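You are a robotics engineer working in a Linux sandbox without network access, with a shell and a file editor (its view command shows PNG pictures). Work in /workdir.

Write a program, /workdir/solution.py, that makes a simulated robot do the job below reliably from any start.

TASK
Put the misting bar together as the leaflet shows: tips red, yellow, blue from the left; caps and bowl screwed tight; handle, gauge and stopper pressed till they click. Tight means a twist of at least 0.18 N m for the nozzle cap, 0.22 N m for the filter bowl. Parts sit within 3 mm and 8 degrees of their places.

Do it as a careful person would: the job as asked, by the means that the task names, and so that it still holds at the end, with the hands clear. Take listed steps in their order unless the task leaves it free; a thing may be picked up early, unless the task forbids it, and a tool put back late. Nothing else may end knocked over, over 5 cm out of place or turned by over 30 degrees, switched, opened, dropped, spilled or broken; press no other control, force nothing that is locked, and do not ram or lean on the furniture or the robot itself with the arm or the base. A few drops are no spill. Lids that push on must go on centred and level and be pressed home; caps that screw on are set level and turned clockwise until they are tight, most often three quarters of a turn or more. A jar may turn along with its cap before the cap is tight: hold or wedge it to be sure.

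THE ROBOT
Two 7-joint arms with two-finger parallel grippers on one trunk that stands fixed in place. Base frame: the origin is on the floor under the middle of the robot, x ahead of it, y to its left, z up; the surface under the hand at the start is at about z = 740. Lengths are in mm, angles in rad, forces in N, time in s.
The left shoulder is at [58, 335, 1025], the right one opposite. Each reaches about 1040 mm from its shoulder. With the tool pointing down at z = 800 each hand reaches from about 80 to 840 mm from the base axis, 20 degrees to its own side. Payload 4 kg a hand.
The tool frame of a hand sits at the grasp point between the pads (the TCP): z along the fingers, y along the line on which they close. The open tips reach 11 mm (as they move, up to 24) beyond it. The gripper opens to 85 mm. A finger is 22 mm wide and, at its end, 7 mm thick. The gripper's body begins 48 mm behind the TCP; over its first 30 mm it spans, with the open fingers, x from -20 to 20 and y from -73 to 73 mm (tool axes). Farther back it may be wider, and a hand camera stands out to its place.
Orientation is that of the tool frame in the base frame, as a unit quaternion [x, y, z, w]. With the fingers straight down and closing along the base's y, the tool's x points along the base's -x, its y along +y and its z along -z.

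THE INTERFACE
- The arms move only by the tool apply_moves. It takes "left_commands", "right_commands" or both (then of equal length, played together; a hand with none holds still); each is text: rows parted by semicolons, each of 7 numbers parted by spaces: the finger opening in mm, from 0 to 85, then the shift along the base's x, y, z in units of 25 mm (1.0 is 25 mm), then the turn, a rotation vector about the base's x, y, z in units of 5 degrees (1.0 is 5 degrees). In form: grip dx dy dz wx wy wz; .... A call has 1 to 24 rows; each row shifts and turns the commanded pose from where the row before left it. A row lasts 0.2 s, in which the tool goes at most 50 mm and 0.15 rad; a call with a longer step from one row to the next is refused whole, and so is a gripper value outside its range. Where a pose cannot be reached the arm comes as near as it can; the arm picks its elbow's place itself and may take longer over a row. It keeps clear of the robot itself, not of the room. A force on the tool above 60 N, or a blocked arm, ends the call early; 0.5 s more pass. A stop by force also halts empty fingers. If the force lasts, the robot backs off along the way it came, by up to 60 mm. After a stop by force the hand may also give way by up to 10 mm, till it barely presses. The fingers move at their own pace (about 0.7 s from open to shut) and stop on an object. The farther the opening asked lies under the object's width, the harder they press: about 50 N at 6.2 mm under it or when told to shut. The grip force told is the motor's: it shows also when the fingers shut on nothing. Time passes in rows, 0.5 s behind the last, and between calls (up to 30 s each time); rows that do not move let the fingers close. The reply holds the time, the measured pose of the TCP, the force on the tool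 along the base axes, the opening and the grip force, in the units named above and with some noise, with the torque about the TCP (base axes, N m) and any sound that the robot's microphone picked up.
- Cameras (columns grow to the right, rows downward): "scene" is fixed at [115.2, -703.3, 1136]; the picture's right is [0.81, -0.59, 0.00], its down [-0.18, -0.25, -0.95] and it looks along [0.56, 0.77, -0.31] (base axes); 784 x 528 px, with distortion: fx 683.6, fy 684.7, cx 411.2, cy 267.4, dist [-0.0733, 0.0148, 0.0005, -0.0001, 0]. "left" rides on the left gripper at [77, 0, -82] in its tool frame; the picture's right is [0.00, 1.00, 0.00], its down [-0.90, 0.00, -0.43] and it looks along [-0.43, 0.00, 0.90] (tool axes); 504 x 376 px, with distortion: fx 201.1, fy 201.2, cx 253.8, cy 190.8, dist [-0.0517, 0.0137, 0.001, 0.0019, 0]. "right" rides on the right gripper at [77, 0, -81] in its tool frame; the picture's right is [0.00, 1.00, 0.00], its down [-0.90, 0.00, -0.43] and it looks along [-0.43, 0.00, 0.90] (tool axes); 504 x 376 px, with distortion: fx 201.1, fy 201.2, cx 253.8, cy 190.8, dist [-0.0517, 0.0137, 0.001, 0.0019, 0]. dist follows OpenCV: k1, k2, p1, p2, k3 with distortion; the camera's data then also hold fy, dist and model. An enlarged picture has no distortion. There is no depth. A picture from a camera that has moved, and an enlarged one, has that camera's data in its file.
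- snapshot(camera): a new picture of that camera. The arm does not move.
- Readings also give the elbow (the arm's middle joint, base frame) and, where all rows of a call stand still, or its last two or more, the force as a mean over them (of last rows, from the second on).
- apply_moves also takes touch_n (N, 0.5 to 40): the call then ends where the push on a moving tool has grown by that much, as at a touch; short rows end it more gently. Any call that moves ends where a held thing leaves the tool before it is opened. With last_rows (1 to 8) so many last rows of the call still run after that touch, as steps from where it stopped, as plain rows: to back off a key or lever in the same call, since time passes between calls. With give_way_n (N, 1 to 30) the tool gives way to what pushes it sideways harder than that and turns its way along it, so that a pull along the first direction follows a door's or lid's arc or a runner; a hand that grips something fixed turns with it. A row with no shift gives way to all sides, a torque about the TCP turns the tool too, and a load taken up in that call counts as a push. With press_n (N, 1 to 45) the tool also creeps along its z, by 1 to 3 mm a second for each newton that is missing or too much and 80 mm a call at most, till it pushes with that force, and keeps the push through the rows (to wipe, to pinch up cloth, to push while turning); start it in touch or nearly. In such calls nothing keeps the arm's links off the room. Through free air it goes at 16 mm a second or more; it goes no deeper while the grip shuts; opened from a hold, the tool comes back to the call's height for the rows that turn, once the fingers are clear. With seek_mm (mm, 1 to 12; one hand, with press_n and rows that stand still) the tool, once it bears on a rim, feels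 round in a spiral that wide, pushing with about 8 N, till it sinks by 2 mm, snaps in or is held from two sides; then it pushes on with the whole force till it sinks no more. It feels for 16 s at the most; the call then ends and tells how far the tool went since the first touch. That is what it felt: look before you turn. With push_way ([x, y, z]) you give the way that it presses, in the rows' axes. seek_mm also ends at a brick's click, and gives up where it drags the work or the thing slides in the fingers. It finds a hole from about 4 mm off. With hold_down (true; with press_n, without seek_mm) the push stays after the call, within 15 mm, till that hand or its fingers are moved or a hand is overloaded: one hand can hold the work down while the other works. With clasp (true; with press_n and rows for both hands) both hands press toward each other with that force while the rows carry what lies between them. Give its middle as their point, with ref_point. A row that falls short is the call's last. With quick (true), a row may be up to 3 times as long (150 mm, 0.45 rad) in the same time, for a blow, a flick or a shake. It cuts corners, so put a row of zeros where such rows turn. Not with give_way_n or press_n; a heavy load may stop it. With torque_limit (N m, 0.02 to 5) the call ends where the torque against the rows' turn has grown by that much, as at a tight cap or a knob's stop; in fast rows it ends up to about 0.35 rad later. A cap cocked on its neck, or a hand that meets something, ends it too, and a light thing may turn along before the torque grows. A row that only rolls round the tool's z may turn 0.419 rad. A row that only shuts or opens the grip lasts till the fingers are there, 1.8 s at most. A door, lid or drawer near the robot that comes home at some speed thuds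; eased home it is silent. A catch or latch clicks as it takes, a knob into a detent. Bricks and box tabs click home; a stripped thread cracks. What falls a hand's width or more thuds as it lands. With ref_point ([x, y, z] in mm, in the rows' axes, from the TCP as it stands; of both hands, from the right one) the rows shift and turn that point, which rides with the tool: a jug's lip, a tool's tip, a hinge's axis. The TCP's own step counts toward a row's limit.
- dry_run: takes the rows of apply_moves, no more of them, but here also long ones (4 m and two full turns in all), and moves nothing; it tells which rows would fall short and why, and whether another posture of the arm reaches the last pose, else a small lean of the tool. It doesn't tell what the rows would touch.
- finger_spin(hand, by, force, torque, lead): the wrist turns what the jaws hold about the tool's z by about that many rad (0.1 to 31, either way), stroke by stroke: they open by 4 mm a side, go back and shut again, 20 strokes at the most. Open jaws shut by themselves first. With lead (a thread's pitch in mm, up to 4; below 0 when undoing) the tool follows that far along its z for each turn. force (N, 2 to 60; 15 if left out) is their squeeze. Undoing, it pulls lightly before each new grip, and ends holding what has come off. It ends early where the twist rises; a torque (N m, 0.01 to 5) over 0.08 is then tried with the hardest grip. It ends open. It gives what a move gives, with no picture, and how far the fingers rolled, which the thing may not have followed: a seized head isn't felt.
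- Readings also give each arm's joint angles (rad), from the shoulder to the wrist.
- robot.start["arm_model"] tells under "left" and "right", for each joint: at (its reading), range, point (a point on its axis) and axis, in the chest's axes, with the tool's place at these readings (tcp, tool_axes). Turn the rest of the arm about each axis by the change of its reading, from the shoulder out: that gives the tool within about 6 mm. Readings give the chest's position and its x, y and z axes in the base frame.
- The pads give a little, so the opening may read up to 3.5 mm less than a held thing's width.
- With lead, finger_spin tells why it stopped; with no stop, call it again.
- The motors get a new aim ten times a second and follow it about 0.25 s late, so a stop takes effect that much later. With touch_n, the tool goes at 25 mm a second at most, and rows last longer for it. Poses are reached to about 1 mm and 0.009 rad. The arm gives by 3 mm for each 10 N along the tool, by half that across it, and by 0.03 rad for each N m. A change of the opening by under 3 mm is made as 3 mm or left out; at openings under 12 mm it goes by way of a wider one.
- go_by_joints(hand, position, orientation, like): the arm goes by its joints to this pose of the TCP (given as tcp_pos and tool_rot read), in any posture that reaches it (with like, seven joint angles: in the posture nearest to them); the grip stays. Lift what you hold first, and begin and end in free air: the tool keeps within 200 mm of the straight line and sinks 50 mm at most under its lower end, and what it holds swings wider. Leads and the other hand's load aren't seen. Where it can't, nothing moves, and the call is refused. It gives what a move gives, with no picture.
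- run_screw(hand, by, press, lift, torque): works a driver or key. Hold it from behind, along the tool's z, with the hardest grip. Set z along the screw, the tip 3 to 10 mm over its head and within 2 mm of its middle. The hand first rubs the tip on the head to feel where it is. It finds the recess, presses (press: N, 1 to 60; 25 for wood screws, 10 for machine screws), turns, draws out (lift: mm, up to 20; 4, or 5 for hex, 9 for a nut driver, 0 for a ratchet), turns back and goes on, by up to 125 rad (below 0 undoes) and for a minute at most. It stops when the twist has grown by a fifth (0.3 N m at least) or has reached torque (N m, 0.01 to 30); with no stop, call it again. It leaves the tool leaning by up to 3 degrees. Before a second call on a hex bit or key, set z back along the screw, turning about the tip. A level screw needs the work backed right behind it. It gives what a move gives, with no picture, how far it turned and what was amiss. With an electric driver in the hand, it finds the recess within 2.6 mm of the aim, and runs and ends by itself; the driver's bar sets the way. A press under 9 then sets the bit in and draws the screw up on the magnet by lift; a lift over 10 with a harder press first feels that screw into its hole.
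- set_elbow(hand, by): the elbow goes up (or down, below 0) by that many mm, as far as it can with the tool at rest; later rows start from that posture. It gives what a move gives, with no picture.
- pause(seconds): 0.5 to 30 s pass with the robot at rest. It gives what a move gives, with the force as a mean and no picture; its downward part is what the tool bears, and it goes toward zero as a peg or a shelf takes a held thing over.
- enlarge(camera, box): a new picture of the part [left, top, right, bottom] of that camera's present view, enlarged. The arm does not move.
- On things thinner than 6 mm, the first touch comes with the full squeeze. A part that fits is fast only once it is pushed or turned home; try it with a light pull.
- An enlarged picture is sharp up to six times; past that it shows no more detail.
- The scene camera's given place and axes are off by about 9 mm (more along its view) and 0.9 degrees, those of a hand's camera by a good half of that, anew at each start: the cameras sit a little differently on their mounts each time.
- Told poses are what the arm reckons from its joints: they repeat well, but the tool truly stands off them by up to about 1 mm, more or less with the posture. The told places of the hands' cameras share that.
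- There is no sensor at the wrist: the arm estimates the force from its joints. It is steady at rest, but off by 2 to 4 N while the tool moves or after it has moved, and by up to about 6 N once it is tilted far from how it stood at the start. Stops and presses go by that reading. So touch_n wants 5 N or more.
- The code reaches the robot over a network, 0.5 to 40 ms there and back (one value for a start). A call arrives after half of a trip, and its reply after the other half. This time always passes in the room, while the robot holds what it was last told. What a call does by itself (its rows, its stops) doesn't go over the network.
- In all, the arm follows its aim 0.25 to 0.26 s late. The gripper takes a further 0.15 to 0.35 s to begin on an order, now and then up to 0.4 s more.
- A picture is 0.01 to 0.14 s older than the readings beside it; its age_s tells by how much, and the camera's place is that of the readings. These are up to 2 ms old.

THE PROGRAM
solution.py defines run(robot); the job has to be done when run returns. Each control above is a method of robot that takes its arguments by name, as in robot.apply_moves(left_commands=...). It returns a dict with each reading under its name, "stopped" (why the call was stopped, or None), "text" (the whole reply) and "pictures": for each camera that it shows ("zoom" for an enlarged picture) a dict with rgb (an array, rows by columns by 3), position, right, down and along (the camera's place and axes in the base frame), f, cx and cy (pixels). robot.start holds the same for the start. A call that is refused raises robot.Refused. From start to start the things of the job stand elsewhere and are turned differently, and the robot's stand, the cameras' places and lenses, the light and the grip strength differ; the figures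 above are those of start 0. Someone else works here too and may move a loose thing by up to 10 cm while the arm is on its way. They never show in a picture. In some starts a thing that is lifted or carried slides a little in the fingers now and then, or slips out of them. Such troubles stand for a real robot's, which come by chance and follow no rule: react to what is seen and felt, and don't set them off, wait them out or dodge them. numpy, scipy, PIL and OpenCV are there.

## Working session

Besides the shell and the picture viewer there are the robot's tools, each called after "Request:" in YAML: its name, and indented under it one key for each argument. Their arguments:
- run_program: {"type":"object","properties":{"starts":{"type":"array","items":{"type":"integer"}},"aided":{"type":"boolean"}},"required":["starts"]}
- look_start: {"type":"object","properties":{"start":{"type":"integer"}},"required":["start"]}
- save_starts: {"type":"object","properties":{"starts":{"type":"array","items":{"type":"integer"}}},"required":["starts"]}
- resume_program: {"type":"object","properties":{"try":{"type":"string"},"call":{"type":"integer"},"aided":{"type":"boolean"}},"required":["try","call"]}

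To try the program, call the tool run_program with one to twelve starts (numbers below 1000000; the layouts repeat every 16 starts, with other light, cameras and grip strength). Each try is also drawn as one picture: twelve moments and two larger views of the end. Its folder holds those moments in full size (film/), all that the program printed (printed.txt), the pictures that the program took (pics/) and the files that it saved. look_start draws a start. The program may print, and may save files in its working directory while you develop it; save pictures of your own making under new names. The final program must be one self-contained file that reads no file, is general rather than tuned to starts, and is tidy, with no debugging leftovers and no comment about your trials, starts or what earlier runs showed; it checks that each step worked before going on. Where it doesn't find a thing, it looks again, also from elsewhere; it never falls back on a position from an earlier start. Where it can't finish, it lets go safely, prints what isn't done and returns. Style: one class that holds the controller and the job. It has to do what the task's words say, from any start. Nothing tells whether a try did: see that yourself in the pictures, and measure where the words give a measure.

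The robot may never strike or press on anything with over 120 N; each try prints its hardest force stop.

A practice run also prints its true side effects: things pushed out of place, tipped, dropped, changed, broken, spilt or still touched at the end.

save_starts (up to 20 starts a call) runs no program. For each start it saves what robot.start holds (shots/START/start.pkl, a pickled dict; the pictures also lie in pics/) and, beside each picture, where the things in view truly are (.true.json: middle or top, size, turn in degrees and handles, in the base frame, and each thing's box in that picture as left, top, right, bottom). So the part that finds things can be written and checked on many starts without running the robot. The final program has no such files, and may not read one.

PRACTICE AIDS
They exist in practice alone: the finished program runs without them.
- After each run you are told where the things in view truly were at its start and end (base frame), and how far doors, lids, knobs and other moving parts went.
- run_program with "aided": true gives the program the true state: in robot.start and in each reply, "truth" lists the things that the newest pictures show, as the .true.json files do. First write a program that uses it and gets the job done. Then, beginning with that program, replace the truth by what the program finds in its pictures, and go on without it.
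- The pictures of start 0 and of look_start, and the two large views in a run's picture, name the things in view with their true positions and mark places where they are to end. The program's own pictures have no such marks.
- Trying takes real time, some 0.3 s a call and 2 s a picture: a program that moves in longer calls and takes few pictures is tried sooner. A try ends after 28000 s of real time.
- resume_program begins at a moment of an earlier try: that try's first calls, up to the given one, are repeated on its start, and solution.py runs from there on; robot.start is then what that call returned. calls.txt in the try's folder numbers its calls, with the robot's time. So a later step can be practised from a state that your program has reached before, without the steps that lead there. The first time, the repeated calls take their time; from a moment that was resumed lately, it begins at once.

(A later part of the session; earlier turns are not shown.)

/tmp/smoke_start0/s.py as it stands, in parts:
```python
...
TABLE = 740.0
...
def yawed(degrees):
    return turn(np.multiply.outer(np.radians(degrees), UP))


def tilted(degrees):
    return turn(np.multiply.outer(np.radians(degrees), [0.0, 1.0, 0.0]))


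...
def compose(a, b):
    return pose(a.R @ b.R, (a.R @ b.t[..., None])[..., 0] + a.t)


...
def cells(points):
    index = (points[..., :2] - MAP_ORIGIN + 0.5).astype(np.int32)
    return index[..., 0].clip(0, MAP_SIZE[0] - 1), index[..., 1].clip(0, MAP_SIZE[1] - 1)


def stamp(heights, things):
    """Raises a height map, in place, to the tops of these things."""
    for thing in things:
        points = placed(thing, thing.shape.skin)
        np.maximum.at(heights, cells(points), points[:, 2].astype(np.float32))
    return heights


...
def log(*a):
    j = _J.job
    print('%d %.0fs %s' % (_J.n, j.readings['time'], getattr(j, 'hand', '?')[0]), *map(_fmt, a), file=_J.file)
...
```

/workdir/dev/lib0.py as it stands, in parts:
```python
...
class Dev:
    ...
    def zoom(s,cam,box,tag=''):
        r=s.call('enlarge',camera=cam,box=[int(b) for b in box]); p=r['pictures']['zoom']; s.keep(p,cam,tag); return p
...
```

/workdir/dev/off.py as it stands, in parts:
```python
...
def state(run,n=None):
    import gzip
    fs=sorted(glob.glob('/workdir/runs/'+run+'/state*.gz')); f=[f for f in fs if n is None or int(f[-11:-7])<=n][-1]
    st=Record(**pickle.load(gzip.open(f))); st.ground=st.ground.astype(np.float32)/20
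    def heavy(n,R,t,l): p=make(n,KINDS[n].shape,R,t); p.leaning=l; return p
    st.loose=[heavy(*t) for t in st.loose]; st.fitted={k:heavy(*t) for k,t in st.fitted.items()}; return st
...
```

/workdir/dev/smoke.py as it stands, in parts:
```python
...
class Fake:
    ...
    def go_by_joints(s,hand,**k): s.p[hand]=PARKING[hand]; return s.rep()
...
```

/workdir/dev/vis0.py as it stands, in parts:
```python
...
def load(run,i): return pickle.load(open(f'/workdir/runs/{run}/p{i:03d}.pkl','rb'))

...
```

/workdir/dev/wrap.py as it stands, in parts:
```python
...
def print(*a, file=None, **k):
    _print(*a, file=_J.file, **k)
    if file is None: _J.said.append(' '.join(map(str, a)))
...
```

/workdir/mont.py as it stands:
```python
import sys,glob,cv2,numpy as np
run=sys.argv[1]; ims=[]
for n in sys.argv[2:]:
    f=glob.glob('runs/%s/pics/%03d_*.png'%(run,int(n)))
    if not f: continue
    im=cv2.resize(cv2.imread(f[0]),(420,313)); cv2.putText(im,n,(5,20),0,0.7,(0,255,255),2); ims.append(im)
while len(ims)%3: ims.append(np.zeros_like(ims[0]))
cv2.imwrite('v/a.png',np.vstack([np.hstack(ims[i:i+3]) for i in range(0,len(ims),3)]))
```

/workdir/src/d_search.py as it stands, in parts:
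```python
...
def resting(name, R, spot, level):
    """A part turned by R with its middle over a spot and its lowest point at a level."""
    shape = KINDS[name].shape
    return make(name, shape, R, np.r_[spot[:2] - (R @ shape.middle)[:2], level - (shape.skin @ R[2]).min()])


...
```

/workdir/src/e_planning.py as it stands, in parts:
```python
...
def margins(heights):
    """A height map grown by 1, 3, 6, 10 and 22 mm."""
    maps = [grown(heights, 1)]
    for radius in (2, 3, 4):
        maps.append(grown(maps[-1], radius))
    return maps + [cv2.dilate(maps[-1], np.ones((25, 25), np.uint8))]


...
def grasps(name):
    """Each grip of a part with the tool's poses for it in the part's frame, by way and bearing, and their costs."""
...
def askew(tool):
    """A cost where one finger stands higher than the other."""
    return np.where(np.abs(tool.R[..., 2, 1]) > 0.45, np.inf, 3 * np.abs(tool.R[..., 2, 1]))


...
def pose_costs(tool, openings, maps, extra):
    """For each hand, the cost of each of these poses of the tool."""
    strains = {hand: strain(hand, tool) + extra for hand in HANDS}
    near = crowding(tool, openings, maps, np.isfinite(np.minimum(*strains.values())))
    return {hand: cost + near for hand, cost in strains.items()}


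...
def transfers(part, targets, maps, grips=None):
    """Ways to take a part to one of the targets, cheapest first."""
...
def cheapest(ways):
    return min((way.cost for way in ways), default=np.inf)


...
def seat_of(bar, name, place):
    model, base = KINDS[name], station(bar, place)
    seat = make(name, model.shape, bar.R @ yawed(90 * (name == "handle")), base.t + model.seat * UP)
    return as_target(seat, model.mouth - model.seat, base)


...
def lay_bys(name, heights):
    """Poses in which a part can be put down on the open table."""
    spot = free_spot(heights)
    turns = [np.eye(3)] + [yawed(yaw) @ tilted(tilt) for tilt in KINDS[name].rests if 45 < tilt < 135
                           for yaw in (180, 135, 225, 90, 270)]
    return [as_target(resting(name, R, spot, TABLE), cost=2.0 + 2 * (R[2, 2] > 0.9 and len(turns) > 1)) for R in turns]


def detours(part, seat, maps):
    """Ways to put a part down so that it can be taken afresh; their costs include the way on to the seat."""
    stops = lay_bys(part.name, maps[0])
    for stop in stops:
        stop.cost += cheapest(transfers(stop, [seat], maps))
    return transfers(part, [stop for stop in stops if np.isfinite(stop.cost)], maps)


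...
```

View /workdir/v/a.png

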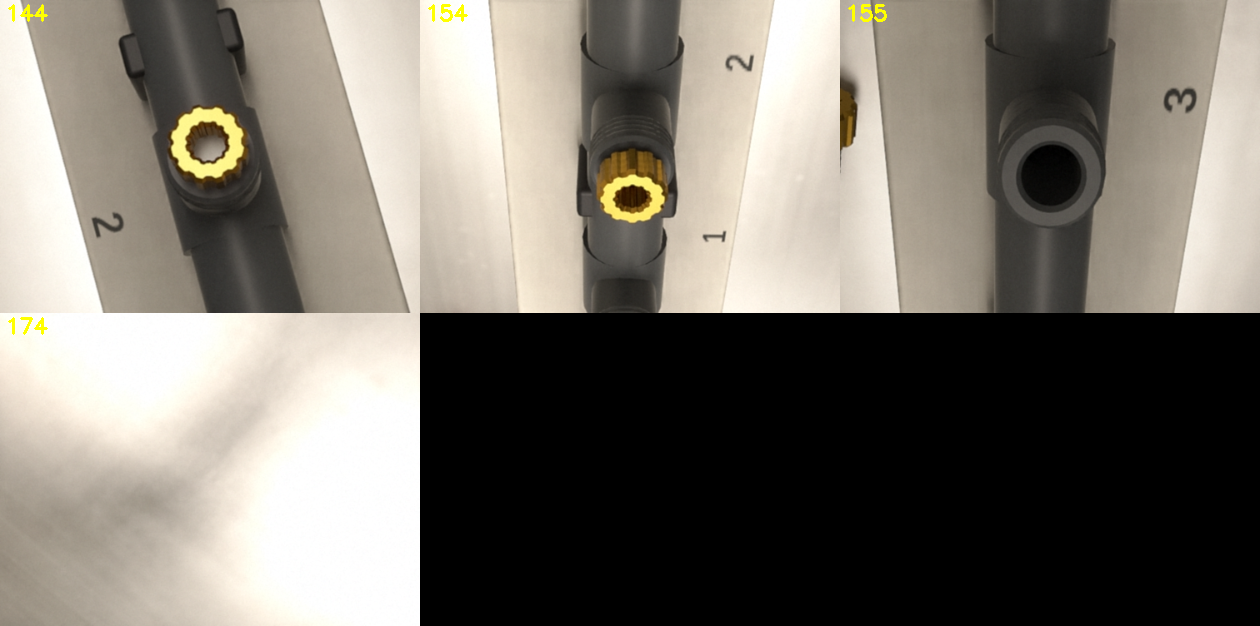

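```bash
cd /workdir && ls runs/027_start54803/pics/*.png | sed 's/.*pics.//; s/_.*//' | awk '$1>140 && $1<260' | tr '\n' ' '; python3 - <<'EOF'
import json,glob,numpy as np
out=[]
for f in sorted(glob.glob('/workdir/runs/027_start54803/pics/*zoom.json')):
    n=int(f.split('/')[-1][:3]) 
    if not 150<n<260: continue
    d=json.load(open(f))
    p=np.array([675,-145,747.])-d['position']; z=p@d['along']; u=d['cx']+d['f']*(p@d['right'])/z; v=d['cy']+d['f']*(p@d['down'])/z
    if 60<u<2*300 and 60<v<400: print(n,round(u),round(v),end=' | ')
EOF
```

```text
144 149 154 155 161 166 172 173 174 175 176 177 182 183 184 185 186 187 194 195 196 197 198 199 205 206 207 208 209 210 217 218 219 220 221 222 227 228 229 230 231 232 239 240 241 242 243 244 250 251 252 253 254 255 161 457 112 | 176 249 223 | 183 231 327 | 186 229 63 | 198 255 167 | 209 256 160 | 221 256 166 | 231 256 161 | 243 255 165 | 254 257 160 | 
```

```bash
cd /workdir && python3 mont.py 027_start54803 161 176 183 186 198 209
```

```text
(no output)
```

View /workdir/v/a.png

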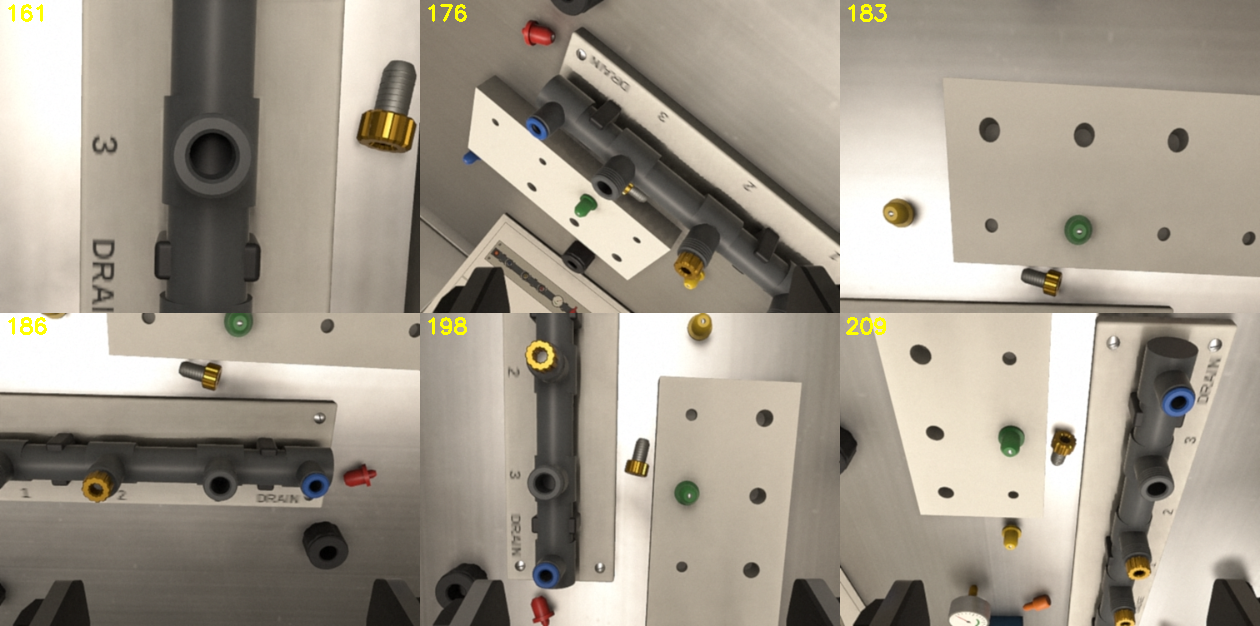

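```bash
cd /workdir && sed -n 95,249p src/a_geometry.py
```

```text
    """A shape made of a turned body and of boxes, with its colour over the range of heights tinted.

    The profile lists (radius, height) from the foot outward, up and back in; a third entry marks a corner
    that shows no edge. A crease row holds a point, the edge's direction there and the outward direction.
    """
    corners = np.array([corner[:2] for corner in profile], float).reshape(-1, 2)
    runs = np.roll(corners, -1, 0) - corners
    normals = unit(runs[:, ::-1] * [1, -1])
    boxes = np.array(blocks, float).reshape(-1, 3, 2)
    creases, skin, section = [], [], None

    def circle(r, z, spacing):
        a = steps(0, 2 * np.pi, spacing / max(r, 1))
        return np.c_[r * np.cos(a), r * np.sin(a), z + 0 * a], np.c_[np.cos(a), np.sin(a), 0 * a]

    for k, corner in enumerate(corners):
        if corner[0] > 0 and len(profile[k]) == 2:
            points, out = circle(*corner, gap)
            lean = unit(normals[k] + normals[k - 1])
            creases.append(np.c_[points, np.cross(UP, out), lean[0] * out + lean[1] * UP])
        for s in np.r_[0, steps(0, 1, 0.7 / np.linalg.norm(runs[k]))]:
            skin.append(circle(*(corner + s * runs[k]), 0.7)[0])
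    if len(corners):
        pixels = np.round((corners - [0, corners[:, 1].min() - 1]) * 10).astype(np.int32)
        section = cv2.fillPoly(np.zeros(pixels.max(0)[::-1] + 3, np.uint8), [pixels], 1) > 0
    for box in boxes:
        skin.append(box_skin(box, 0.7))
        for k in range(3):
            points = lattice(*box[:k], steps(box[k, 0] + 0.5, box[k, 1] - 0.5, gap), *box[k + 1:])
            out = unit(np.sign(points - box.mean(1)) * (np.arange(3) != k))
            creases.append(np.c_[points, 0 * points + np.eye(3)[k], out])
    skin = np.concatenate(skin).astype(np.float32)
    bounds = np.c_[skin.min(0), skin.max(0)].astype(float)
    few = skin[np.random.default_rng(0).choice(len(skin), 800)].astype(float)
    tint = few[(few[:, 2] > tinted[0]) & (few[:, 2] < tinted[1])][:50]
    return Record(corners=corners, runs=runs, normals=normals, section=section, boxes=boxes, gap=gap, skin=skin,
                  creases=np.concatenate(creases), bounds=bounds, middle=bounds.mean(1), few=few, colour=colour,
                  tinted=tinted, tint=tint - unit(tint * [1, 1, 0]), span=np.linalg.norm(np.ptp(bounds, axis=1)))


def inside(shape, points):
    hit = np.zeros(points.shape[:-1], bool)
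    for box in shape.boxes:
        hit |= ((points > box[:, 0]) & (points < box[:, 1])).all(-1)
    if shape.section is not None:
        row = ((points[..., 2] - shape.corners[:, 1].min() + 1) * 10 + 0.5).astype(int)
        column = (np.hypot(points[..., 0], points[..., 1]) * 10 + 0.5).astype(int)
        hit |= shape.section[row.clip(0, len(shape.section) - 1), column.clip(0, shape.section.shape[1] - 1)]
    return hit


def outline(shape, eye, count):
    """Up to count rows of the shape's creases and rims that show from the eye, in the shape's own frame."""
    rows = [shape.creases]
    distance, bearing = np.hypot(eye[0], eye[1]) + 1e-6, np.arctan2(eye[1], eye[0])
    for corner, run, normal in zip(shape.corners, shape.runs, shape.normals):
        length = np.linalg.norm(run)
        if normal[0] < 0.05 or length < 1.5:
            continue
        cosine = (corner[0] - normal[1] / normal[0] * (eye[2] - corner[1])) / distance
        if abs(cosine) < 1:
            along = corner + steps(0, 1, shape.gap / length)[:, None] * run
            for a in (bearing - np.arccos(cosine), bearing + np.arccos(cosine)):
                plane = np.array([[np.cos(a), np.sin(a), 0], UP])
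                rows.append(np.c_[along @ plane, np.tile(np.r_[run @ plane / length, normal @ plane], (len(along), 1))])
    rows = thinned(np.concatenate(rows), 2 * count)
    start = rows[:, :3] + 0.25 * rows[:, 6:]
    march = shape.span * np.linspace(0.1, 1, 24)[:, None] ** 2
    return thinned(rows[~inside(shape, start[:, None] + unit(eye - start)[:, None] * march).any(1)], count)


def halo(shape, rows, eye):
    """Points just outside the shape's silhouette as seen from the eye."""
    sight = unit(eye - rows[:, :3])
    points = rows[:, :3] + 2.2 * unit(rows[:, 6:] - sight * (rows[:, 6:] * sight).sum(1)[:, None])
    march = shape.span * np.linspace(-0.8, 0.8, 33)[:, None]
    return points[~inside(shape, points[:, None] + sight[:, None] * march).any(1)]


def showing_tint(shape, eye):
    """Points of the shape's colour that its uncoloured parts don't hide from the eye."""
    lines = shape.tint[:, None] + unit(eye - shape.tint)[:, None] * np.arange(2, min(shape.span, 80), 1.5)[:, None]
    plain = (lines[..., 2] < shape.tinted[0] - 2) | (lines[..., 2] > shape.tinted[1] + 2)
    return shape.tint[~(inside(shape, lines) & plain).any(1)]


def thinned(rows, count):
    return rows[np.linspace(0, len(rows) - 1, min(count, len(rows))).astype(int)]


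def placed(thing, points):
    return points @ thing.R.T + thing.t


def middle(thing):
    return placed(thing, thing.shape.middle)


def cells(points):
    index = (points[..., :2] - MAP_ORIGIN + 0.5).astype(np.int32)
    return index[..., 0].clip(0, MAP_SIZE[0] - 1), index[..., 1].clip(0, MAP_SIZE[1] - 1)


def stamp(heights, things):
    """Raises a height map, in place, to the tops of these things."""
    for thing in things:
        points = placed(thing, thing.shape.skin)
        np.maximum.at(heights, cells(points), points[:, 2].astype(np.float32))
    return heights


def grown(heights, radius):
    return cv2.dilate(heights, cv2.getStructuringElement(cv2.MORPH_ELLIPSE, (2 * radius + 1,) * 2))


# ---------------------------------------------------------------- the gripper

def tip_reach(opening):
    """How far the finger tips stand beyond the TCP."""
    return np.sqrt(57.5 ** 2 - (opening / 2 - 5.5) ** 2) - 33


def finger_boxes(opening):
    """Pad, finger back, knuckle and outer link of both fingers, in the tool frame."""
    y, z = opening / 2, tip_reach(opening)
    one = np.array([[(-11, 11), (y, y + 7), (z - 38, z)],
                    [(-7.5, 7.5), (y + 7, y + 14), (z - 38, z - 5)],
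                    [(-19, 19), (np.clip(10, y - 6, y), y + 30), (-56, z - 37)],
                    [(-14, 14), (y + 30, y / 2 + 52), (-56, z - 50)]])
    other = one.copy()
    other[:, 1] = -one[:, 1, ::-1]
    return np.concatenate([one, other])


BODY_BOXES = np.array([[(-20, 20), (-68, 68), (-100, -56)], [(-62, 40), (-42, 42), (-150, -76)],
                       [(40, 106), (-25, 25), (-125, -70)], [(-47, 82), (-47, 47), (-190, -146)],
                       [(-50, 50), (-50, 50), (-355, -190)]], float)
BODY_POINTS = np.concatenate([box_skin(box, 14) for box in BODY_BOXES])


def finger_points(opening, closed=None):
    """Points on the fingers, and on the pads as they stand when closed further."""
    points = [box_skin(box, 3.7 if k % 4 < 2 else 7) for k, box in enumerate(finger_boxes(opening))]
    return np.concatenate(points + [box_skin(box, 3.7) for box in (finger_boxes(closed)[::4] if closed else ())])


def blocked(eye, points, boxes):
    """Whether the line from the eye to each point passes through one of the boxes."""
    enter, leave = 0.0, 1.0
    for k in range(3):
        first, second = (boxes[:, k].T - eye[k])[..., None] / (points[:, k] - eye[k] + 1e-9)
        enter, leave = np.maximum(enter, np.minimum(first, second)), np.minimum(leave, np.maximum(first, second))
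    return (enter < leave).any(0)
```

```bash
cd /workdir && ls runs | tr '\n' ' ' | sed 's/_start/:/g'; echo; cat t41.py; cat dev/off.py | head -50; grep -n "def resting" -A12 src/*.py; grep -n "def height_map" -A22 src/*.py | cut -d- -f3-
```

```text
002:0 003:0 005:0 006:0 007:0 007:16 007:32 007:48 008:113 008:114 008:115 008:116 008:128 008:144 008:16 008:32 008:48 008:64 008:80 008:96 009:117 009:118 009:119 009:120 009:121 009:122 009:16 009:32 009:48 009:64 009:80 009:96 010:160 010:176 010:192 010:208 010:224 010:240 011:256 011:272 011:288 011:304 011:320 011:336 012:352 012:368 012:384 012:400 012:416 012:432 013:1600 013:1602 013:1605 014:1600 014:1601 014:1602 014:1603 014:1604 014:1605 015:1603 016:1600 016:1602 016:1603 016:1607 016:1609 016:1612 016:1613 016:1615 017:1600 017:1602 017:1603 017:1607 017:1612 018:1600 018:1605 018:1609 018:1615 019:3200 019:3201 019:3202 019:3204 019:3208 019:3213 019:3214 019:3215 020:3203 020:3205 020:3206 020:3207 020:3209 020:3210 020:3211 020:3212 020:3224 020:3230 021:3203 021:3230 022:3205 022:3206 022:3207 022:3209 022:3210 022:3211 022:3212 022:3224 023:1607 023:3207 023:3212 023:3224 024:1603 025:1600 026:4802 026:4807 027:50000 027:51601 027:54803 027:56404 027:58005 027:59606 027:61207 027:62808 
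exec(open('dev/off.py').read())
for run in sorted(glob.glob('runs/019*')+glob.glob('runs/02[12]*')):
    run=run[5:]; n=int([l for l in open(f'runs/{run}/log.txt') if 'STEP ring' in l][0].split()[0]); st=state(run,n)
    ring=[p for p in st.loose if p.name=='ring'][0]; H=stamp(st.ground.copy(),[p for p in st.loose if p is not ring]+list(st.fitted.values())); maps=margins(H); seat=seat_of(st.bar,'ring','filter')
    t=time.time(); S=ring_stops(ring,seat,maps); W=ring_presses(ring,seat,maps); w=transfers(W[0].outcome,S,maps,ring_pinches())[0]
    print(run,ring.t.round(),[((s.t-ring.t).round().astype(int).tolist(),round(float(s.cost),1)) for s in S],'%.1f'%W[0].cost,W[0].hand[0],w.hand[0],[s is w.target for s in S].index(True),'%.1fs'%(time.time()-t))
import sys,pickle,glob,time
sys.path.insert(0,'/workdir')
from mont import mont
import numpy as np, cv2
np.set_printoptions(precision=2,suppress=True,linewidth=170)
exec(''.join(open(f).read() for f in sorted(glob.glob('/workdir/src/*.py'))))
def oldviews(run,ids=None,M=None):
    ps=[pickle.load(open(f,'rb')) for f in sorted(glob.glob(f'/workdir/runs/{run}/p*.pkl'))]
    G={h:white_balance([p for p in ps if p['cam']==h and p['f']<300][1]['rgb']) for h in HANDS}; vs=[]; T={}
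    for i,p in enumerate(ps):
        for t in p.get('truth') or []: T[t['name'],tuple(t['centre'])]=t
        if p['cam']=='scene' or ids is not None and i not in ids: continue
        v=read_picture(p,G[p['cam']]); v.hand=p['cam']; v.rgb=p['rgb']; v.tool=Record(R=p['R'],t=p['tcp']); v.blockers=np.concatenate([finger_boxes(85),BODY_BOXES[:1]])+[-2,2]; v.n=i
        if M: remount(v,M[v.hand])
        vs.append(v)
    return vs,list(T.values())
def picture(v): 
    s=v.soft.astype(np.float32)/4000; return (s*s-10).clip(0,255).astype(np.uint8)
def draw(v,things,scale=1,heights=None,col=(0,255,0),gain=1,label=False):
    im=cv2.resize(cv2.convertScaleAbs(picture(v),alpha=gain),None,fx=scale,fy=scale,interpolation=cv2.INTER_CUBIC)
    for t in things:
        X=placed(t,outline(t.shape,(v.eye-t.t)@t.R,400)[:,:3]); X=X[visible(v,X,heights)]
        for u in (project(v,X)+.5)*scale-.5: cv2.circle(im,(int(u[0]*16),int(u[1]*16)),9,col,-1,cv2.LINE_AA,4)
        if label and len(X): u=project(v,X).max(0)*scale; cv2.putText(im,'%s %.2f'%(t.name[:6],t.score),(int(u[0])-20,int(u[1])+10),0,.4,(255,0,255))
    return im
def crop(v,things,c,mm=70,px=280,**kw):
    s=px/mm/pixels_per_mm(v,c); im=draw(v,things,s,**kw); u=(project(v,c)*s).astype(int); return np.pad(im,((px,px),(px,px),(0,0)))[u[1]+px//2:u[1]+px*3//2,u[0]+px//2:u[0]+px*3//2]
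SURVEYS=['008_start%d'%s for s in range(113,117)]+['009_start%d'%s for s in range(117,123)]
M0={'right':np.r_[5.47,.57,-4.5,np.radians([.43,.24,-1.06])],'left':np.r_[.45,1.43,0,np.radians([.21,.46,-.5])]}
TN={'strainer':'nozzle strainer','cap':'nozzle cap','ring':'sealing ring','cartridge':'filter cartridge','bowl':'filter bowl','handle':'valve handle','stopper':'drain stopper','gauge':'pressure gauge'}
def tname(n): return TN.get(n,n.replace(' tip',' spray tip'))
def compare(parts,T):
    out=[]
    for p in parts:
        c=[t for t in T if t['name']==tname(p.name)]
        if not c: out.append('%s?%.2f'%(p.name,p.score)); continue
        t=min(c,key=lambda t:np.linalg.norm(t['centre']-middle(p))); e=middle(p)-t['centre']; da=angle(p.R[:,2],UP)-t['tilt']
        bad=np.linalg.norm(e)>7 or abs(da)>10
        out.append(('!!%s %.2f e%s tilt %.0f/%.0f'%(p.name,p.score,e.round(),angle(p.R[:,2],UP),t['tilt'])) if bad else '%s %.2f'%(p.name[:4],p.score))
    for n,k in KINDS.items():
        m=k.count-sum(p.name==n for p in parts)
        if m: out.append('!!MISSING %s'%n)
    return ', '.join(out)
def world(run):
    bar,M=pickle.load(open('v/cal.pkl','rb'))[run]; vs,T=oldviews(run,None,M)
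    th=[make(n,SURROUNDINGS[n][0],R,t) for n,R,t in pickle.load(open('v/sur.pkl','rb'))[run]]
    return bar,vs,T,th,height_map(bar,th)
import json,os
from PIL import Image
def runviews(run,ns):
src/d_search.py:153:def resting(name, R, spot, level):
src/d_search.py-154-    """A part turned by R with its middle over a spot and its lowest point at a level."""
src/d_search.py-155-    shape = KINDS[name].shape
src/d_search.py-156-    return make(name, shape, R, np.r_[spot[:2] - (R @ shape.middle)[:2], level - (shape.skin @ R[2]).min()])
src/d_search.py-157-
src/d_search.py-158-
src/d_search.py-159-def levels_near(heights, spot):
src/d_search.py-160-    """The heights of the flat tops around a spot; a tray also holds things in its holes."""
src/d_search.py-161-    patch = heights[cells(spot[:2] + lattice(*[np.arange(-14, 15.0)] * 2))].round()
src/d_search.py-162-    levels, counts = np.unique(patch, return_counts=True)
src/d_search.py-163-    levels = list(levels[(counts > 45) & (levels < TABLE + 35)])
src/d_search.py-164-    return levels + [TABLE + 18] * (TABLE + 23 in levels)
src/d_search.py-165-
src/d_search.py:146:def height_map(bar, surroundings):
    things = bar_pieces(bar) + surroundings
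    things += [make("stand", LEAFLET_STAND, thing.R @ tilted(-SURROUNDINGS["leaflet"][1]), thing.t)
               for thing in surroundings if thing.name == "leaflet"]
    return stamp(np.full(MAP_SIZE, TABLE, np.float32), things)


def resting(name, R, spot, level):
    """A part turned by R with its middle over a spot and its lowest point at a level."""
    shape = KINDS[name].shape
    return make(name, shape, R, np.r_[spot[:2] - (R @ shape.middle)[:2], level - (shape.skin @ R[2]).min()])


def levels_near(heights, spot):
    """The heights of the flat tops around a spot; a tray also holds things in its holes."""
    patch = heights[cells(spot[:2] + lattice(*[np.arange(-14, 15.0)] * 2))].round()
    levels, counts = np.unique(patch, return_counts=True)
    levels = list(levels[(counts > 45) & (levels < TABLE + 35)])
    return levels + [TABLE + 18] * (TABLE + 23 in levels)


def read_dial(gauge, views, spin):
    """Turns a gauge by up to spin so that its x axis points up the dial, and weighs the print into its score."""
```

```bash
cd /workdir && mv mont.py m2.py; grep -h "mont(" t3*.py t4*.py | head -5 | cut -c1-200; ls __pycache__; sed -n 50,80p dev/off.py
```

```text
mont(ims[:12],'v/a.png',3)
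mont(ims,'v/p.png',3)
mont(ims,'v/a.png',min(len(ims),3)); print(ns)
def runviews(run,ns):
    """views of a dev run by call number"""
    d='/workdir/runs/'+run; metas=pickle.load(open(d+'/metas.pkl','rb')); js=[(f,json.load(open(f))) for f in sorted(glob.glob(d+'/pics/*.json'))]; out=[]
    for n in ns:
        k=[i for i,m in enumerate(metas) if m['n']==n][0]; m=metas[k]; p=dict(m['pic'])
        same=lambda j,p:np.allclose(j['position'],p['position'],atol=.06) and abs(j['f']-p['f'])<.2 and abs(j['cx']-p['cx'])<.2 and abs(j['cy']-p['cy'])<.2 and abs(j.get('age_s',0)-p.get('age_s',0))<1e-3
        f=[f for f,j in js if same(j,p)][0]; p['rgb']=np.array(Image.open(f[:-4]+'png').convert('RGB'))
        v=read_picture(p,m['gains']); v.hand,v.tool,v.blockers,v.truth,v.load,v.n,v.rgb,v.file=m['hand'],m['tool'],m['blockers'],m['truth'],m['load'],n,p['rgb'],f; remount(v,m['mount']); out.append(v)
    return out
def state(run,n=None):
    import gzip
    fs=sorted(glob.glob('/workdir/runs/'+run+'/state*.gz')); f=[f for f in fs if n is None or int(f[-11:-7])<=n][-1]
    st=Record(**pickle.load(gzip.open(f))); st.ground=st.ground.astype(np.float32)/20
    def heavy(n,R,t,l): p=make(n,KINDS[n].shape,R,t); p.leaning=l; return p
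    st.loose=[heavy(*t) for t in st.loose]; st.fitted={k:heavy(*t) for k,t in st.fitted.items()}; return st
def true_part(v,name,near=None):
    T=[t for t in v.truth if t['name']==tname(name)]
    t=T[0] if near is None else min(T,key=lambda t:np.linalg.norm(np.array(t['centre'])-near))
    R=yawed(t['yaw']-90)@tilted(t['tilt']) if t['tilt']>45 else np.eye(3); s=KINDS[name].shape
    return make(name,s,R,np.array(t['centre'])-R@s.middle)
def rings(v,p,L,s):
    im=cv2.resize(v.rgb,None,fx=s,fy=s,interpolation=cv2.INTER_CUBIC); a=np.radians(np.arange(0,360,15))
    for (r,z),col in zip(L,[(255,0,0),(0,255,0),(255,255,0),(255,0,255),(0,255,255)]*3):
        for u in (project(v,placed(p,np.c_[r*np.cos(a),r*np.sin(a),z+0*a]))+.5)*s-.5: cv2.circle(im,(int(u[0]*16),int(u[1]*16)),16,col,-1,cv2.LINE_AA,4)
    return imls: cannot access '__pycache__': No such file or directory
```

```bash
cd /workdir && cat > mont.py <<'EOF'
import numpy as np
from PIL import Image
def mont(ims,path,cols):
    h=max(i.shape[0] for i in ims); w=max(i.shape[1] for i in ims); rows=-(-len(ims)//cols)
    out=np.zeros((rows*h,cols*w,3),np.uint8)
    for k,i in enumerate(ims): out[k//cols*h:k//cols*h+i.shape[0],k%cols*w:k%cols*w+i.shape[1]]=i
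    Image.fromarray(out).save(path)
EOF
cat > t42.py <<'EOF'
exec(open('dev/off.py').read())
run='021_start3203'; n=int([l for l in open(f'runs/{run}/log.txt') if 'STEP strainer nozzle 3' in l][0].split()[0]); st=state(run,n)
H=stamp(st.ground.copy(),[p for p in st.loose if p.name!='strainer']+list(st.fitted.values())); maps=margins(H); seat=seat_of(st.bar,'strainer','nozzle 3')
print(H[cells(np.c_[np.arange(650,720,2.),np.full(35,-145)])]-740)
for x in (671,673,675,677):
  for yaw in (-100,-90,80):
    p=resting('strainer',yawed(yaw)@tilted(78),np.array([x,-145.]),TABLE)
    out=[]
    for grip,holds,costs in grasps('strainer'):
        take=compose(p,holds); c=pose_costs(take,[grip.near],maps,costs+askew(take)); out.append((int(np.isfinite(np.minimum(*c.values())).sum()),holds.t.shape[0]))
    print(x,yaw,out,cheapest(transfers(p,[seat],maps)),cheapest(detours(p,seat,maps)))
p=resting('strainer',yawed(-100)@tilted(78),np.array([450,-145.]),TABLE); print(cheapest(transfers(p,[seat],maps)),cheapest(detours(p,seat,maps)))
grip,holds,costs=grasps('strainer')[1]; print(holds.t[:,0],holds.R[:,0,:,2],costs[:,0])
print(cheapest(transfers(p,lay_bys('strainer',H),maps,grasps('strainer')[1:])))
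EOF
python3 t42.py
```

```text
[12. 12. 12.  0.  0.  0.  0.  0.  0.  0.  0.  0.  0.  0.  0.  0.  0.  0. 23. 23. 23. 23. 23. 23. 23. 23. 23. 23. 23. 23. 23. 23. 23. 23. 23.]
671 -100 [(0, 498), (0, 42)] inf inf
671 -90 [(0, 498), (2, 42)] inf 13.442354292045582
671 80 [(0, 498), (0, 42)] inf inf
673 -100 [(0, 498), (0, 42)] inf inf
673 -90 [(0, 498), (2, 42)] inf 14.352727186834803
673 80 [(0, 498), (0, 42)] inf inf
675 -100 [(0, 498), (0, 42)] inf inf
675 -90 [(0, 498), (2, 42)] inf 14.533207167319846
675 80 [(0, 498), (0, 42)] inf inf
677 -100 [(0, 498), (0, 42)] inf inf
677 -90 [(0, 498), (2, 42)] inf 13.834334883155062
677 80 [(0, 498), (0, 42)] inf inf
4.572511739018235 5.140030610571241
[[ -0.   -21.88  13.95]
 [ -0.   -21.08  13.95]
 [ -0.   -20.28  13.95]
 [ -3.5  -21.88  13.95]
 [ -3.5  -21.08  13.95]
 [ -3.5  -20.28  13.95]
 [  3.5  -21.88  13.95]
 [  3.5  -21.08  13.95]
 [  3.5  -20.28  13.95]
 [ -6.5  -21.88  13.95]
 [ -6.5  -21.08  13.95]
 [ -6.5  -20.28  13.95]
 [  6.5  -21.88  13.95]
 [  6.5  -21.08  13.95]
 [  6.5  -20.28  13.95]
 [ -9.   -21.88  13.95]
 [ -9.   -21.08  13.95]
 [ -9.   -20.28  13.95]
 [  9.   -21.88  13.95]
 [  9.   -21.08  13.95]
 [  9.   -20.28  13.95]
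 [ -0.   -21.88  13.95]
 [ -0.   -21.08  13.95]
 [ -0.   -20.28  13.95]
 [  3.5  -21.88  13.95]
 [  3.5  -21.08  13.95]
 [  3.5  -20.28  13.95]
 [ -3.5  -21.88  13.95]
 [ -3.5  -21.08  13.95]
 [ -3.5  -20.28  13.95]
 [  6.5  -21.88  13.95]
 [  6.5  -21.08  13.95]
 [  6.5  -20.28  13.95]
 [ -6.5  -21.88  13.95]
 [ -6.5  -21.08  13.95]
 [ -6.5  -20.28  13.95]
 [  9.   -21.88  13.95]
 [  9.   -21.08  13.95]
 [  9.   -20.28  13.95]
 [ -9.   -21.88  13.95]
 [ -9.   -21.08  13.95]
 [ -9.   -20.28  13.95]] [[ 0.  1. -0.]
 [ 0.  1. -0.]
 [ 0.  1. -0.]
 [ 0.  1. -0.]
 [ 0.  1. -0.]
 [ 0.  1. -0.]
 [ 0.  1. -0.]
 [ 0.  1. -0.]
 [ 0.  1. -0.]
 [ 0.  1. -0.]
 [ 0.  1. -0.]
 [ 0.  1. -0.]
 [ 0.  1. -0.]
 [ 0.  1. -0.]
 [ 0.  1. -0.]
 [ 0.  1. -0.]
 [ 0.  1. -0.]
 [ 0.  1. -0.]
 [ 0.  1. -0.]
 [ 0.  1. -0.]
 [ 0.  1. -0.]
 [ 0.  1. -0.]
 [ 0.  1. -0.]
 [ 0.  1. -0.]
 [ 0.  1. -0.]
 [ 0.  1. -0.]
 [ 0.  1. -0.]
 [ 0.  1. -0.]
 [ 0.  1. -0.]
 [ 0.  1. -0.]
 [ 0.  1. -0.]
 [ 0.  1. -0.]
 [ 0.  1. -0.]
 [ 0.  1. -0.]
 [ 0.  1. -0.]
 [ 0.  1. -0.]
 [ 0.  1. -0.]
 [ 0.  1. -0.]
 [ 0.  1. -0.]
 [ 0.  1. -0.]
 [ 0.  1. -0.]
 [ 0.  1. -0.]] [2.8  2.8  2.5  3.01 3.01 2.71 3.01 3.01 2.71 3.19 3.19 2.89 3.19 3.19 2.89 3.34 3.34 3.04 3.34 3.34 3.04 2.8  2.8  2.5  3.01 3.01 2.71 3.01 3.01 2.71 3.19 3.19 2.89
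 3.19 3.19 2.89 3.34 3.34 3.04 3.34 3.34 3.04]
6.756744223229002
```

```bash
cd /workdir && sed -n 205,275p runs/027_start51601/calls.txt | awk '{printf "%s:%s:%s ",$1,$2,substr($4,1,3)}'; echo; grep -h "REFUSED" runs/0{19,21,22,23,26}*/log.txt | cut -c1-260 | sort -k4 | awk '{$1="";$2="";print}' | uniq -c | head -20; grep -c "go_by" runs/0{19,21,22,26,27}*/calls.txt | tr '\n' ' ' | sed 's/runs.//g; s/.calls.txt//g'
```

```text
205:225.2:app 206:226.5:app 207:227.6:app 208:227.7:dry 209:227.7:dry 210:229.4:app 211:229.4:enl 212:229.5:enl 213:230.9:app 214:233.2:app 215:234.3:app 216:235.6:app 217:235.7:enl 218:238.7:dry 219:238.8:dry 220:238.9:dry 221:238.9:dry 222:242.0:app 223:242.7:app 224:243.4:app 225:245.9:dry 226:245.9:dry 227:246.7:app 228:247.4:app 229:249.9:dry 230:249.9:dry 231:250.7:app 232:251.4:app 233:254.0:dry 234:254.1:dry 235:254.8:app 236:255.5:app 237:258.0:dry 238:258.0:dry 239:258.8:app 240:284.5:go_ 241:284.5:dry 242:284.6:dry 243:289.5:app 244:291.8:app 245:291.8:enl 246:294.0:app 247:294.6:dry 248:294.6:dry 249:296.3:app 250:296.3:enl 251:299.2:app 252:300.3:app 253:301.4:app 254:301.4:dry 255:303.6:app 256:303.6:enl 257:303.7:enl 258:305.0:app 259:307.4:app 260:308.6:app 261:309.9:app 262:309.9:enl 263:312.1:dry 264:312.1:dry 265:314.2:app 266:314.3:enl 267:317.4:app 268:318.5:app 269:319.6:app 270:319.7:dry 271:322.2:app 272:322.2:enl 273:322.4:enl 274:323.7:app 275:327.5:app 
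019_start3200:0 019_start3201:0 019_start3202:0 019_start3204:1 019_start3208:0 019_start3213:0 019_start3214:1 019_start3215:0 021_start3203:0 021_start3230:0 022_start3205:1 022_start3206:0 022_start3207:0 022_start3209:0 022_start3210:0 022_start3211:0 022_start3212:0 022_start3224:0 026_start4802:1 026_start4807:0 027_start50000:0 027_start51601:1 027_start54803:0 027_start56404:1 027_start58005:0 027_start59606:0 027_start61207:0 027_start62808:0 
```

```bash
cd /workdir && for r in 019_start3204 019_start3214 022_start3205 026_start4802 027_start56404; do grep -B1 go_by runs/$r/calls.txt | tr '\n' ' '; echo; done; grep -h " dry " runs/0{19,21,22,26}*/log.txt | cut -c1-330 | head -12; cat > solution.py <<'EOF'
def run(robot):
    s=robot.start
    print({k:v for k,v in s.items() if 'joint' in k or 'elbow' in k or 'tcp' in k or 'rot' in k})
    for like in ([-0.457, 0.552, -1.112, 1.478, 0.494, 1.417, 2.47],)*2:
        try:
            r=robot.go_by_joints(hand='right',position=list(s['right_tcp_pos']),orientation=list(s['right_tool_rot']),like=like)
            print(r['time'],r['right_joint angles'],r['right_elbow']); break
        except robot.Refused as e: print(e)
    for by in (100,100,100):
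        r=robot.set_elbow(hand='right',by=by); print(r['time'],r['right_joint angles'],r['right_elbow'],r['text'][:200])
EOF
```

```text
468 636.3 s apply_moves 469 646.7 s go_by_joints 
187 185.3 s apply_moves 188 194.7 s go_by_joints 
670 925.9 s apply_moves 671 930.9 s go_by_joints 
581 860.2 s apply_moves 582 873.0 s go_by_joints 
669 930.8 s apply_moves 670 932.4 s go_by_joints 
310 382s r dry right 0.33 ([ 535.9 -404.6  770.9] sl0@131 yaw-46) ([ 686.4 -128.7  834.8] sl0@0 yaw-47) right hand would fall short: row 4, 5, 6, 7, 8, 9, 10 (row 4: joint 6, 7 at its end (1 is at the shoulder); short by 29.0 mm and 0.401 rad; another posture of the arm reaches the last pose)
389 524s r dry right 0.00 ([ 703.4 -202.3  834.3] sl0@0 yaw90) None right hand would fall short: row 8, 9, 10, 11, 12 (row 8: joint 5, 7 at its end (1 is at the shoulder); short by 1.0 mm and 0.175 rad; another posture of the arm reaches the last pose)
390 524s r dry right 0.00 ([ 703.4 -202.3  834.3] sl0@0 yaw120) None right hand would fall short: row 8, 9, 10, 11 (row 8: joint 5, 7 at its end (1 is at the shoulder); short by 1.0 mm and 0.471 rad; another posture of the arm reaches the last pose)
391 524s r dry right 0.00 ([ 703.4 -202.3  834.3] sl0@0 yaw150) None right hand would fall short: row 9, 10, 11 (row 9: joint 5, 7 at its end (1 is at the shoulder); short by 1.0 mm and 0.855 rad; another posture of the arm reaches the last pose)
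392 524s r dry right 0.00 ([ 703.4 -202.3  834.3] sl0@0 yaw180) None right hand would fall short: row 8, 9, 10 (row 8: joint 5, 7 at its end (1 is at the shoulder); short by 1.0 mm and 0.314 rad; another posture of the arm reaches the last pose)
677 977s r dry right 1.38 ([ 701.7 -234.4  917.7] sl18@-60 yaw-60) None right hand would fall short: row 3, 4 (row 3: joint 7 at its end (1 is at the shoulder); short by 2.0 mm and 0.559 rad; another posture of the arm reaches the last pose)
678 977s r dry right 1.40 ([ 698.7 -235.2  917.5] sl18@-60 yaw-90) None right hand would fall short: row 3 (row 3: joint 7 at its end (1 is at the shoulder); short by 4.0 mm and 0.838 rad; another posture of the arm reaches the last pose)
679 977s r dry right 1.43 ([ 690.5 -245.5  917.7] sl18@-30 yaw-30) None right hand would fall short: row 3, 4 (row 3: joint 7 at its end (1 is at the shoulder); short by 5.0 mm and 0.89 rad; another posture of the arm reaches the last pose)
680 977s r dry right 1.54 ([ 679.4 -206.   901. ] sl36@-60 yaw-120) None right hand would fall short: row 3 (row 3: joint 7 at its end (1 is at the shoulder); short by 2.0 mm and 0.052 rad; another posture of the arm reaches the last pose)
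701 998s r dry right 1.37 ([ 701.7 -234.4  917.7] sl18@-60 yaw-60) None right hand would fall short: row 3, 4 (row 3: joint 7 at its end (1 is at the shoulder); short by 2.0 mm and 0.559 rad; another posture of the arm reaches the last pose)
702 998s r dry right 1.39 ([ 698.7 -235.2  917.5] sl18@-60 yaw-90) None right hand would fall short: row 3 (row 3: joint 7 at its end (1 is at the shoulder); short by 4.0 mm and 0.838 rad; another posture of the arm reaches the last pose)
703 998s r dry right 1.43 ([ 690.5 -245.5  917.7] sl18@-30 yaw-30) None right hand would fall short: row 3, 4 (row 3: joint 7 at its end (1 is at the shoulder); short by 5.0 mm and 0.89 rad; another posture of the arm reaches the last pose)
```

Request:
resume_program:
  try: "027_start51601"
  call: 224

```text
start 51601: the program ran to its end; ended at 260 s after 4 calls; force stops 0; side effects: none; picture: runs/028_start51601/film.png
truly, at the start (base frame, mm): nozzle strainer middle [731.0, -88.0, 754.0], turned 29.0 degrees; nozzle strainer middle [827.0, 187.0, 754.0], turned 110.0 degrees; nozzle strainer middle [828.0, -26.0, 754.0], turned 21.0 degrees; red spray tip middle [659.0, -288.0, 748.0], turned 106.0 degrees; yellow spray tip middle [753.0, -136.0, 752.0], turned 116.0 degrees; blue spray tip middle [798.0, -373.0, 752.0], turned -105.0 degrees; sealing ring middle [722.0, 216.0, 776.0], turned -72.0 degrees; filter cartridge middle [500.0, 196.0, 769.0], turned -177.0 degrees; nozzle cap middle [536.0, -403.0, 752.0], turned -51.0 degrees; nozzle cap middle [624.0, -338.0, 752.0], turned 11.0 degrees; nozzle cap middle [879.0, 4.0, 752.0], turned 9.0 degrees; filter bowl middle [764.0, 351.0, 764.0], turned 25.0 degrees; valve handle middle [543.0, -72.0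, 749.0], turned -132.0 degrees; pressure gauge middle [486.0, 454.0, 761.0], turned -167.0 degrees; drain stopper middle [936.0, -91.0, 747.0], turned 58.0 degrees; green spray tip middle [809.0, -199.0, 770.0], turned -77.0 degrees
truly, at the end (base frame, mm): nozzle strainer middle [703.0, -201.0, 802.0], turned 95.0 degrees; nozzle strainer middle [669.0, -54.0, 802.0], turned 77.0 degrees; nozzle strainer middle [687.0, -128.0, 802.0], turned 4.0 degrees; red spray tip middle [669.0, -54.0, 822.0], turned -47.0 degrees; yellow spray tip middle [686.0, -128.0, 822.0], turned 115.0 degrees; blue spray tip middle [798.0, -373.0, 752.0], turned -105.0 degrees; sealing ring middle [722.0, 216.0, 776.0], turned -72.0 degrees; filter cartridge middle [500.0, 196.0, 769.0], turned -177.0 degrees; nozzle cap middle [536.0, -403.0, 752.0], turned -51.0 degrees; nozzle cap middle [624.0, -338.0, 752.0], turned 11.0 degrees; nozzle cap middle [879.0, 4.0, 752.0], turned 9.0 degrees; filter bowl middle [764.0, 351.0, 764.0], turned 25.0 degrees; valve handle middle [543.0, -72.0, 749.0], turned -132.0 degrees; pressure gauge middle [486.0, 454.0, 761.0], turned -167.0 degrees; drain stopper middle [936.0, -91.0, 747.0], turned 58.0 degrees
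{'left_tcp_pos': [330.6, 429.6, 1080.9], 'left_tool_rot': [-0.498, 0.867, -0.001, 0.0], 'left_joint angles': [-0.651, -0.045, -0.276, 1.789, -0.016, 1.396, 2.477], 'left_elbow': [40.0, 322.0, 1445.1], 'right_tcp_pos': [329.8, -429.6, 1080.1], 'right_tool_rot': [0.5, 0.866, 0.001, 0.0], 'right_joint angles': [-1.393, 0.819, -2.101, 1.778, -2.44, -1.791, -1.751], 'right_elbow': [99.0, -631.0, 1316.2], "right joints allow a turn about the tool's z of": [2.269, -5.061]}
257.7 [-0.948, -0.045, -0.553, 1.784, -0.024, 1.395, 2.494] [41.8, -316.1, 1444.9]
258.5 [-0.948, -0.045, -0.553, 1.784, -0.024, 1.395, 2.494] [41.8, -316.1, 1444.9] time: 258.5
left_tcp_pos: [330.7, 429.6, 1080.8]
left_tool_rot: [-0.498, 0.867, -0.001, 0.0]
left_contact_force: [0.0, -0.7, -0.8]
left_ft_torque: [-0.08, -0.04, 0.08]
left_opening: 84.8
left_grip_for
259.3 [-0.948, -0.045, -0.553, 1.784, -0.024, 1.395, 2.494] [41.8, -316.1, 1444.9] time: 259.3
left_tcp_pos: [330.7, 429.6, 1080.8]
left_tool_rot: [-0.498, 0.867, -0.001, 0.0]
left_contact_force: [0.0, -0.8, -0.7]
left_ft_torque: [-0.07, -0.04, 0.07]
left_opening: 84.8
left_grip_for
260.1 [-0.948, -0.045, -0.553, 1.784, -0.024, 1.395, 2.494] [41.8, -316.1, 1444.9] time: 260.1
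left_tcp_pos: [330.7, 429.6, 1080.8]
left_tool_rot: [-0.498, 0.867, -0.001, 0.0]
left_contact_force: [0.1, -0.8, -0.7]
left_ft_torque: [-0.07, -0.04, 0.07]
left_opening: 84.8
left_grip_for
```

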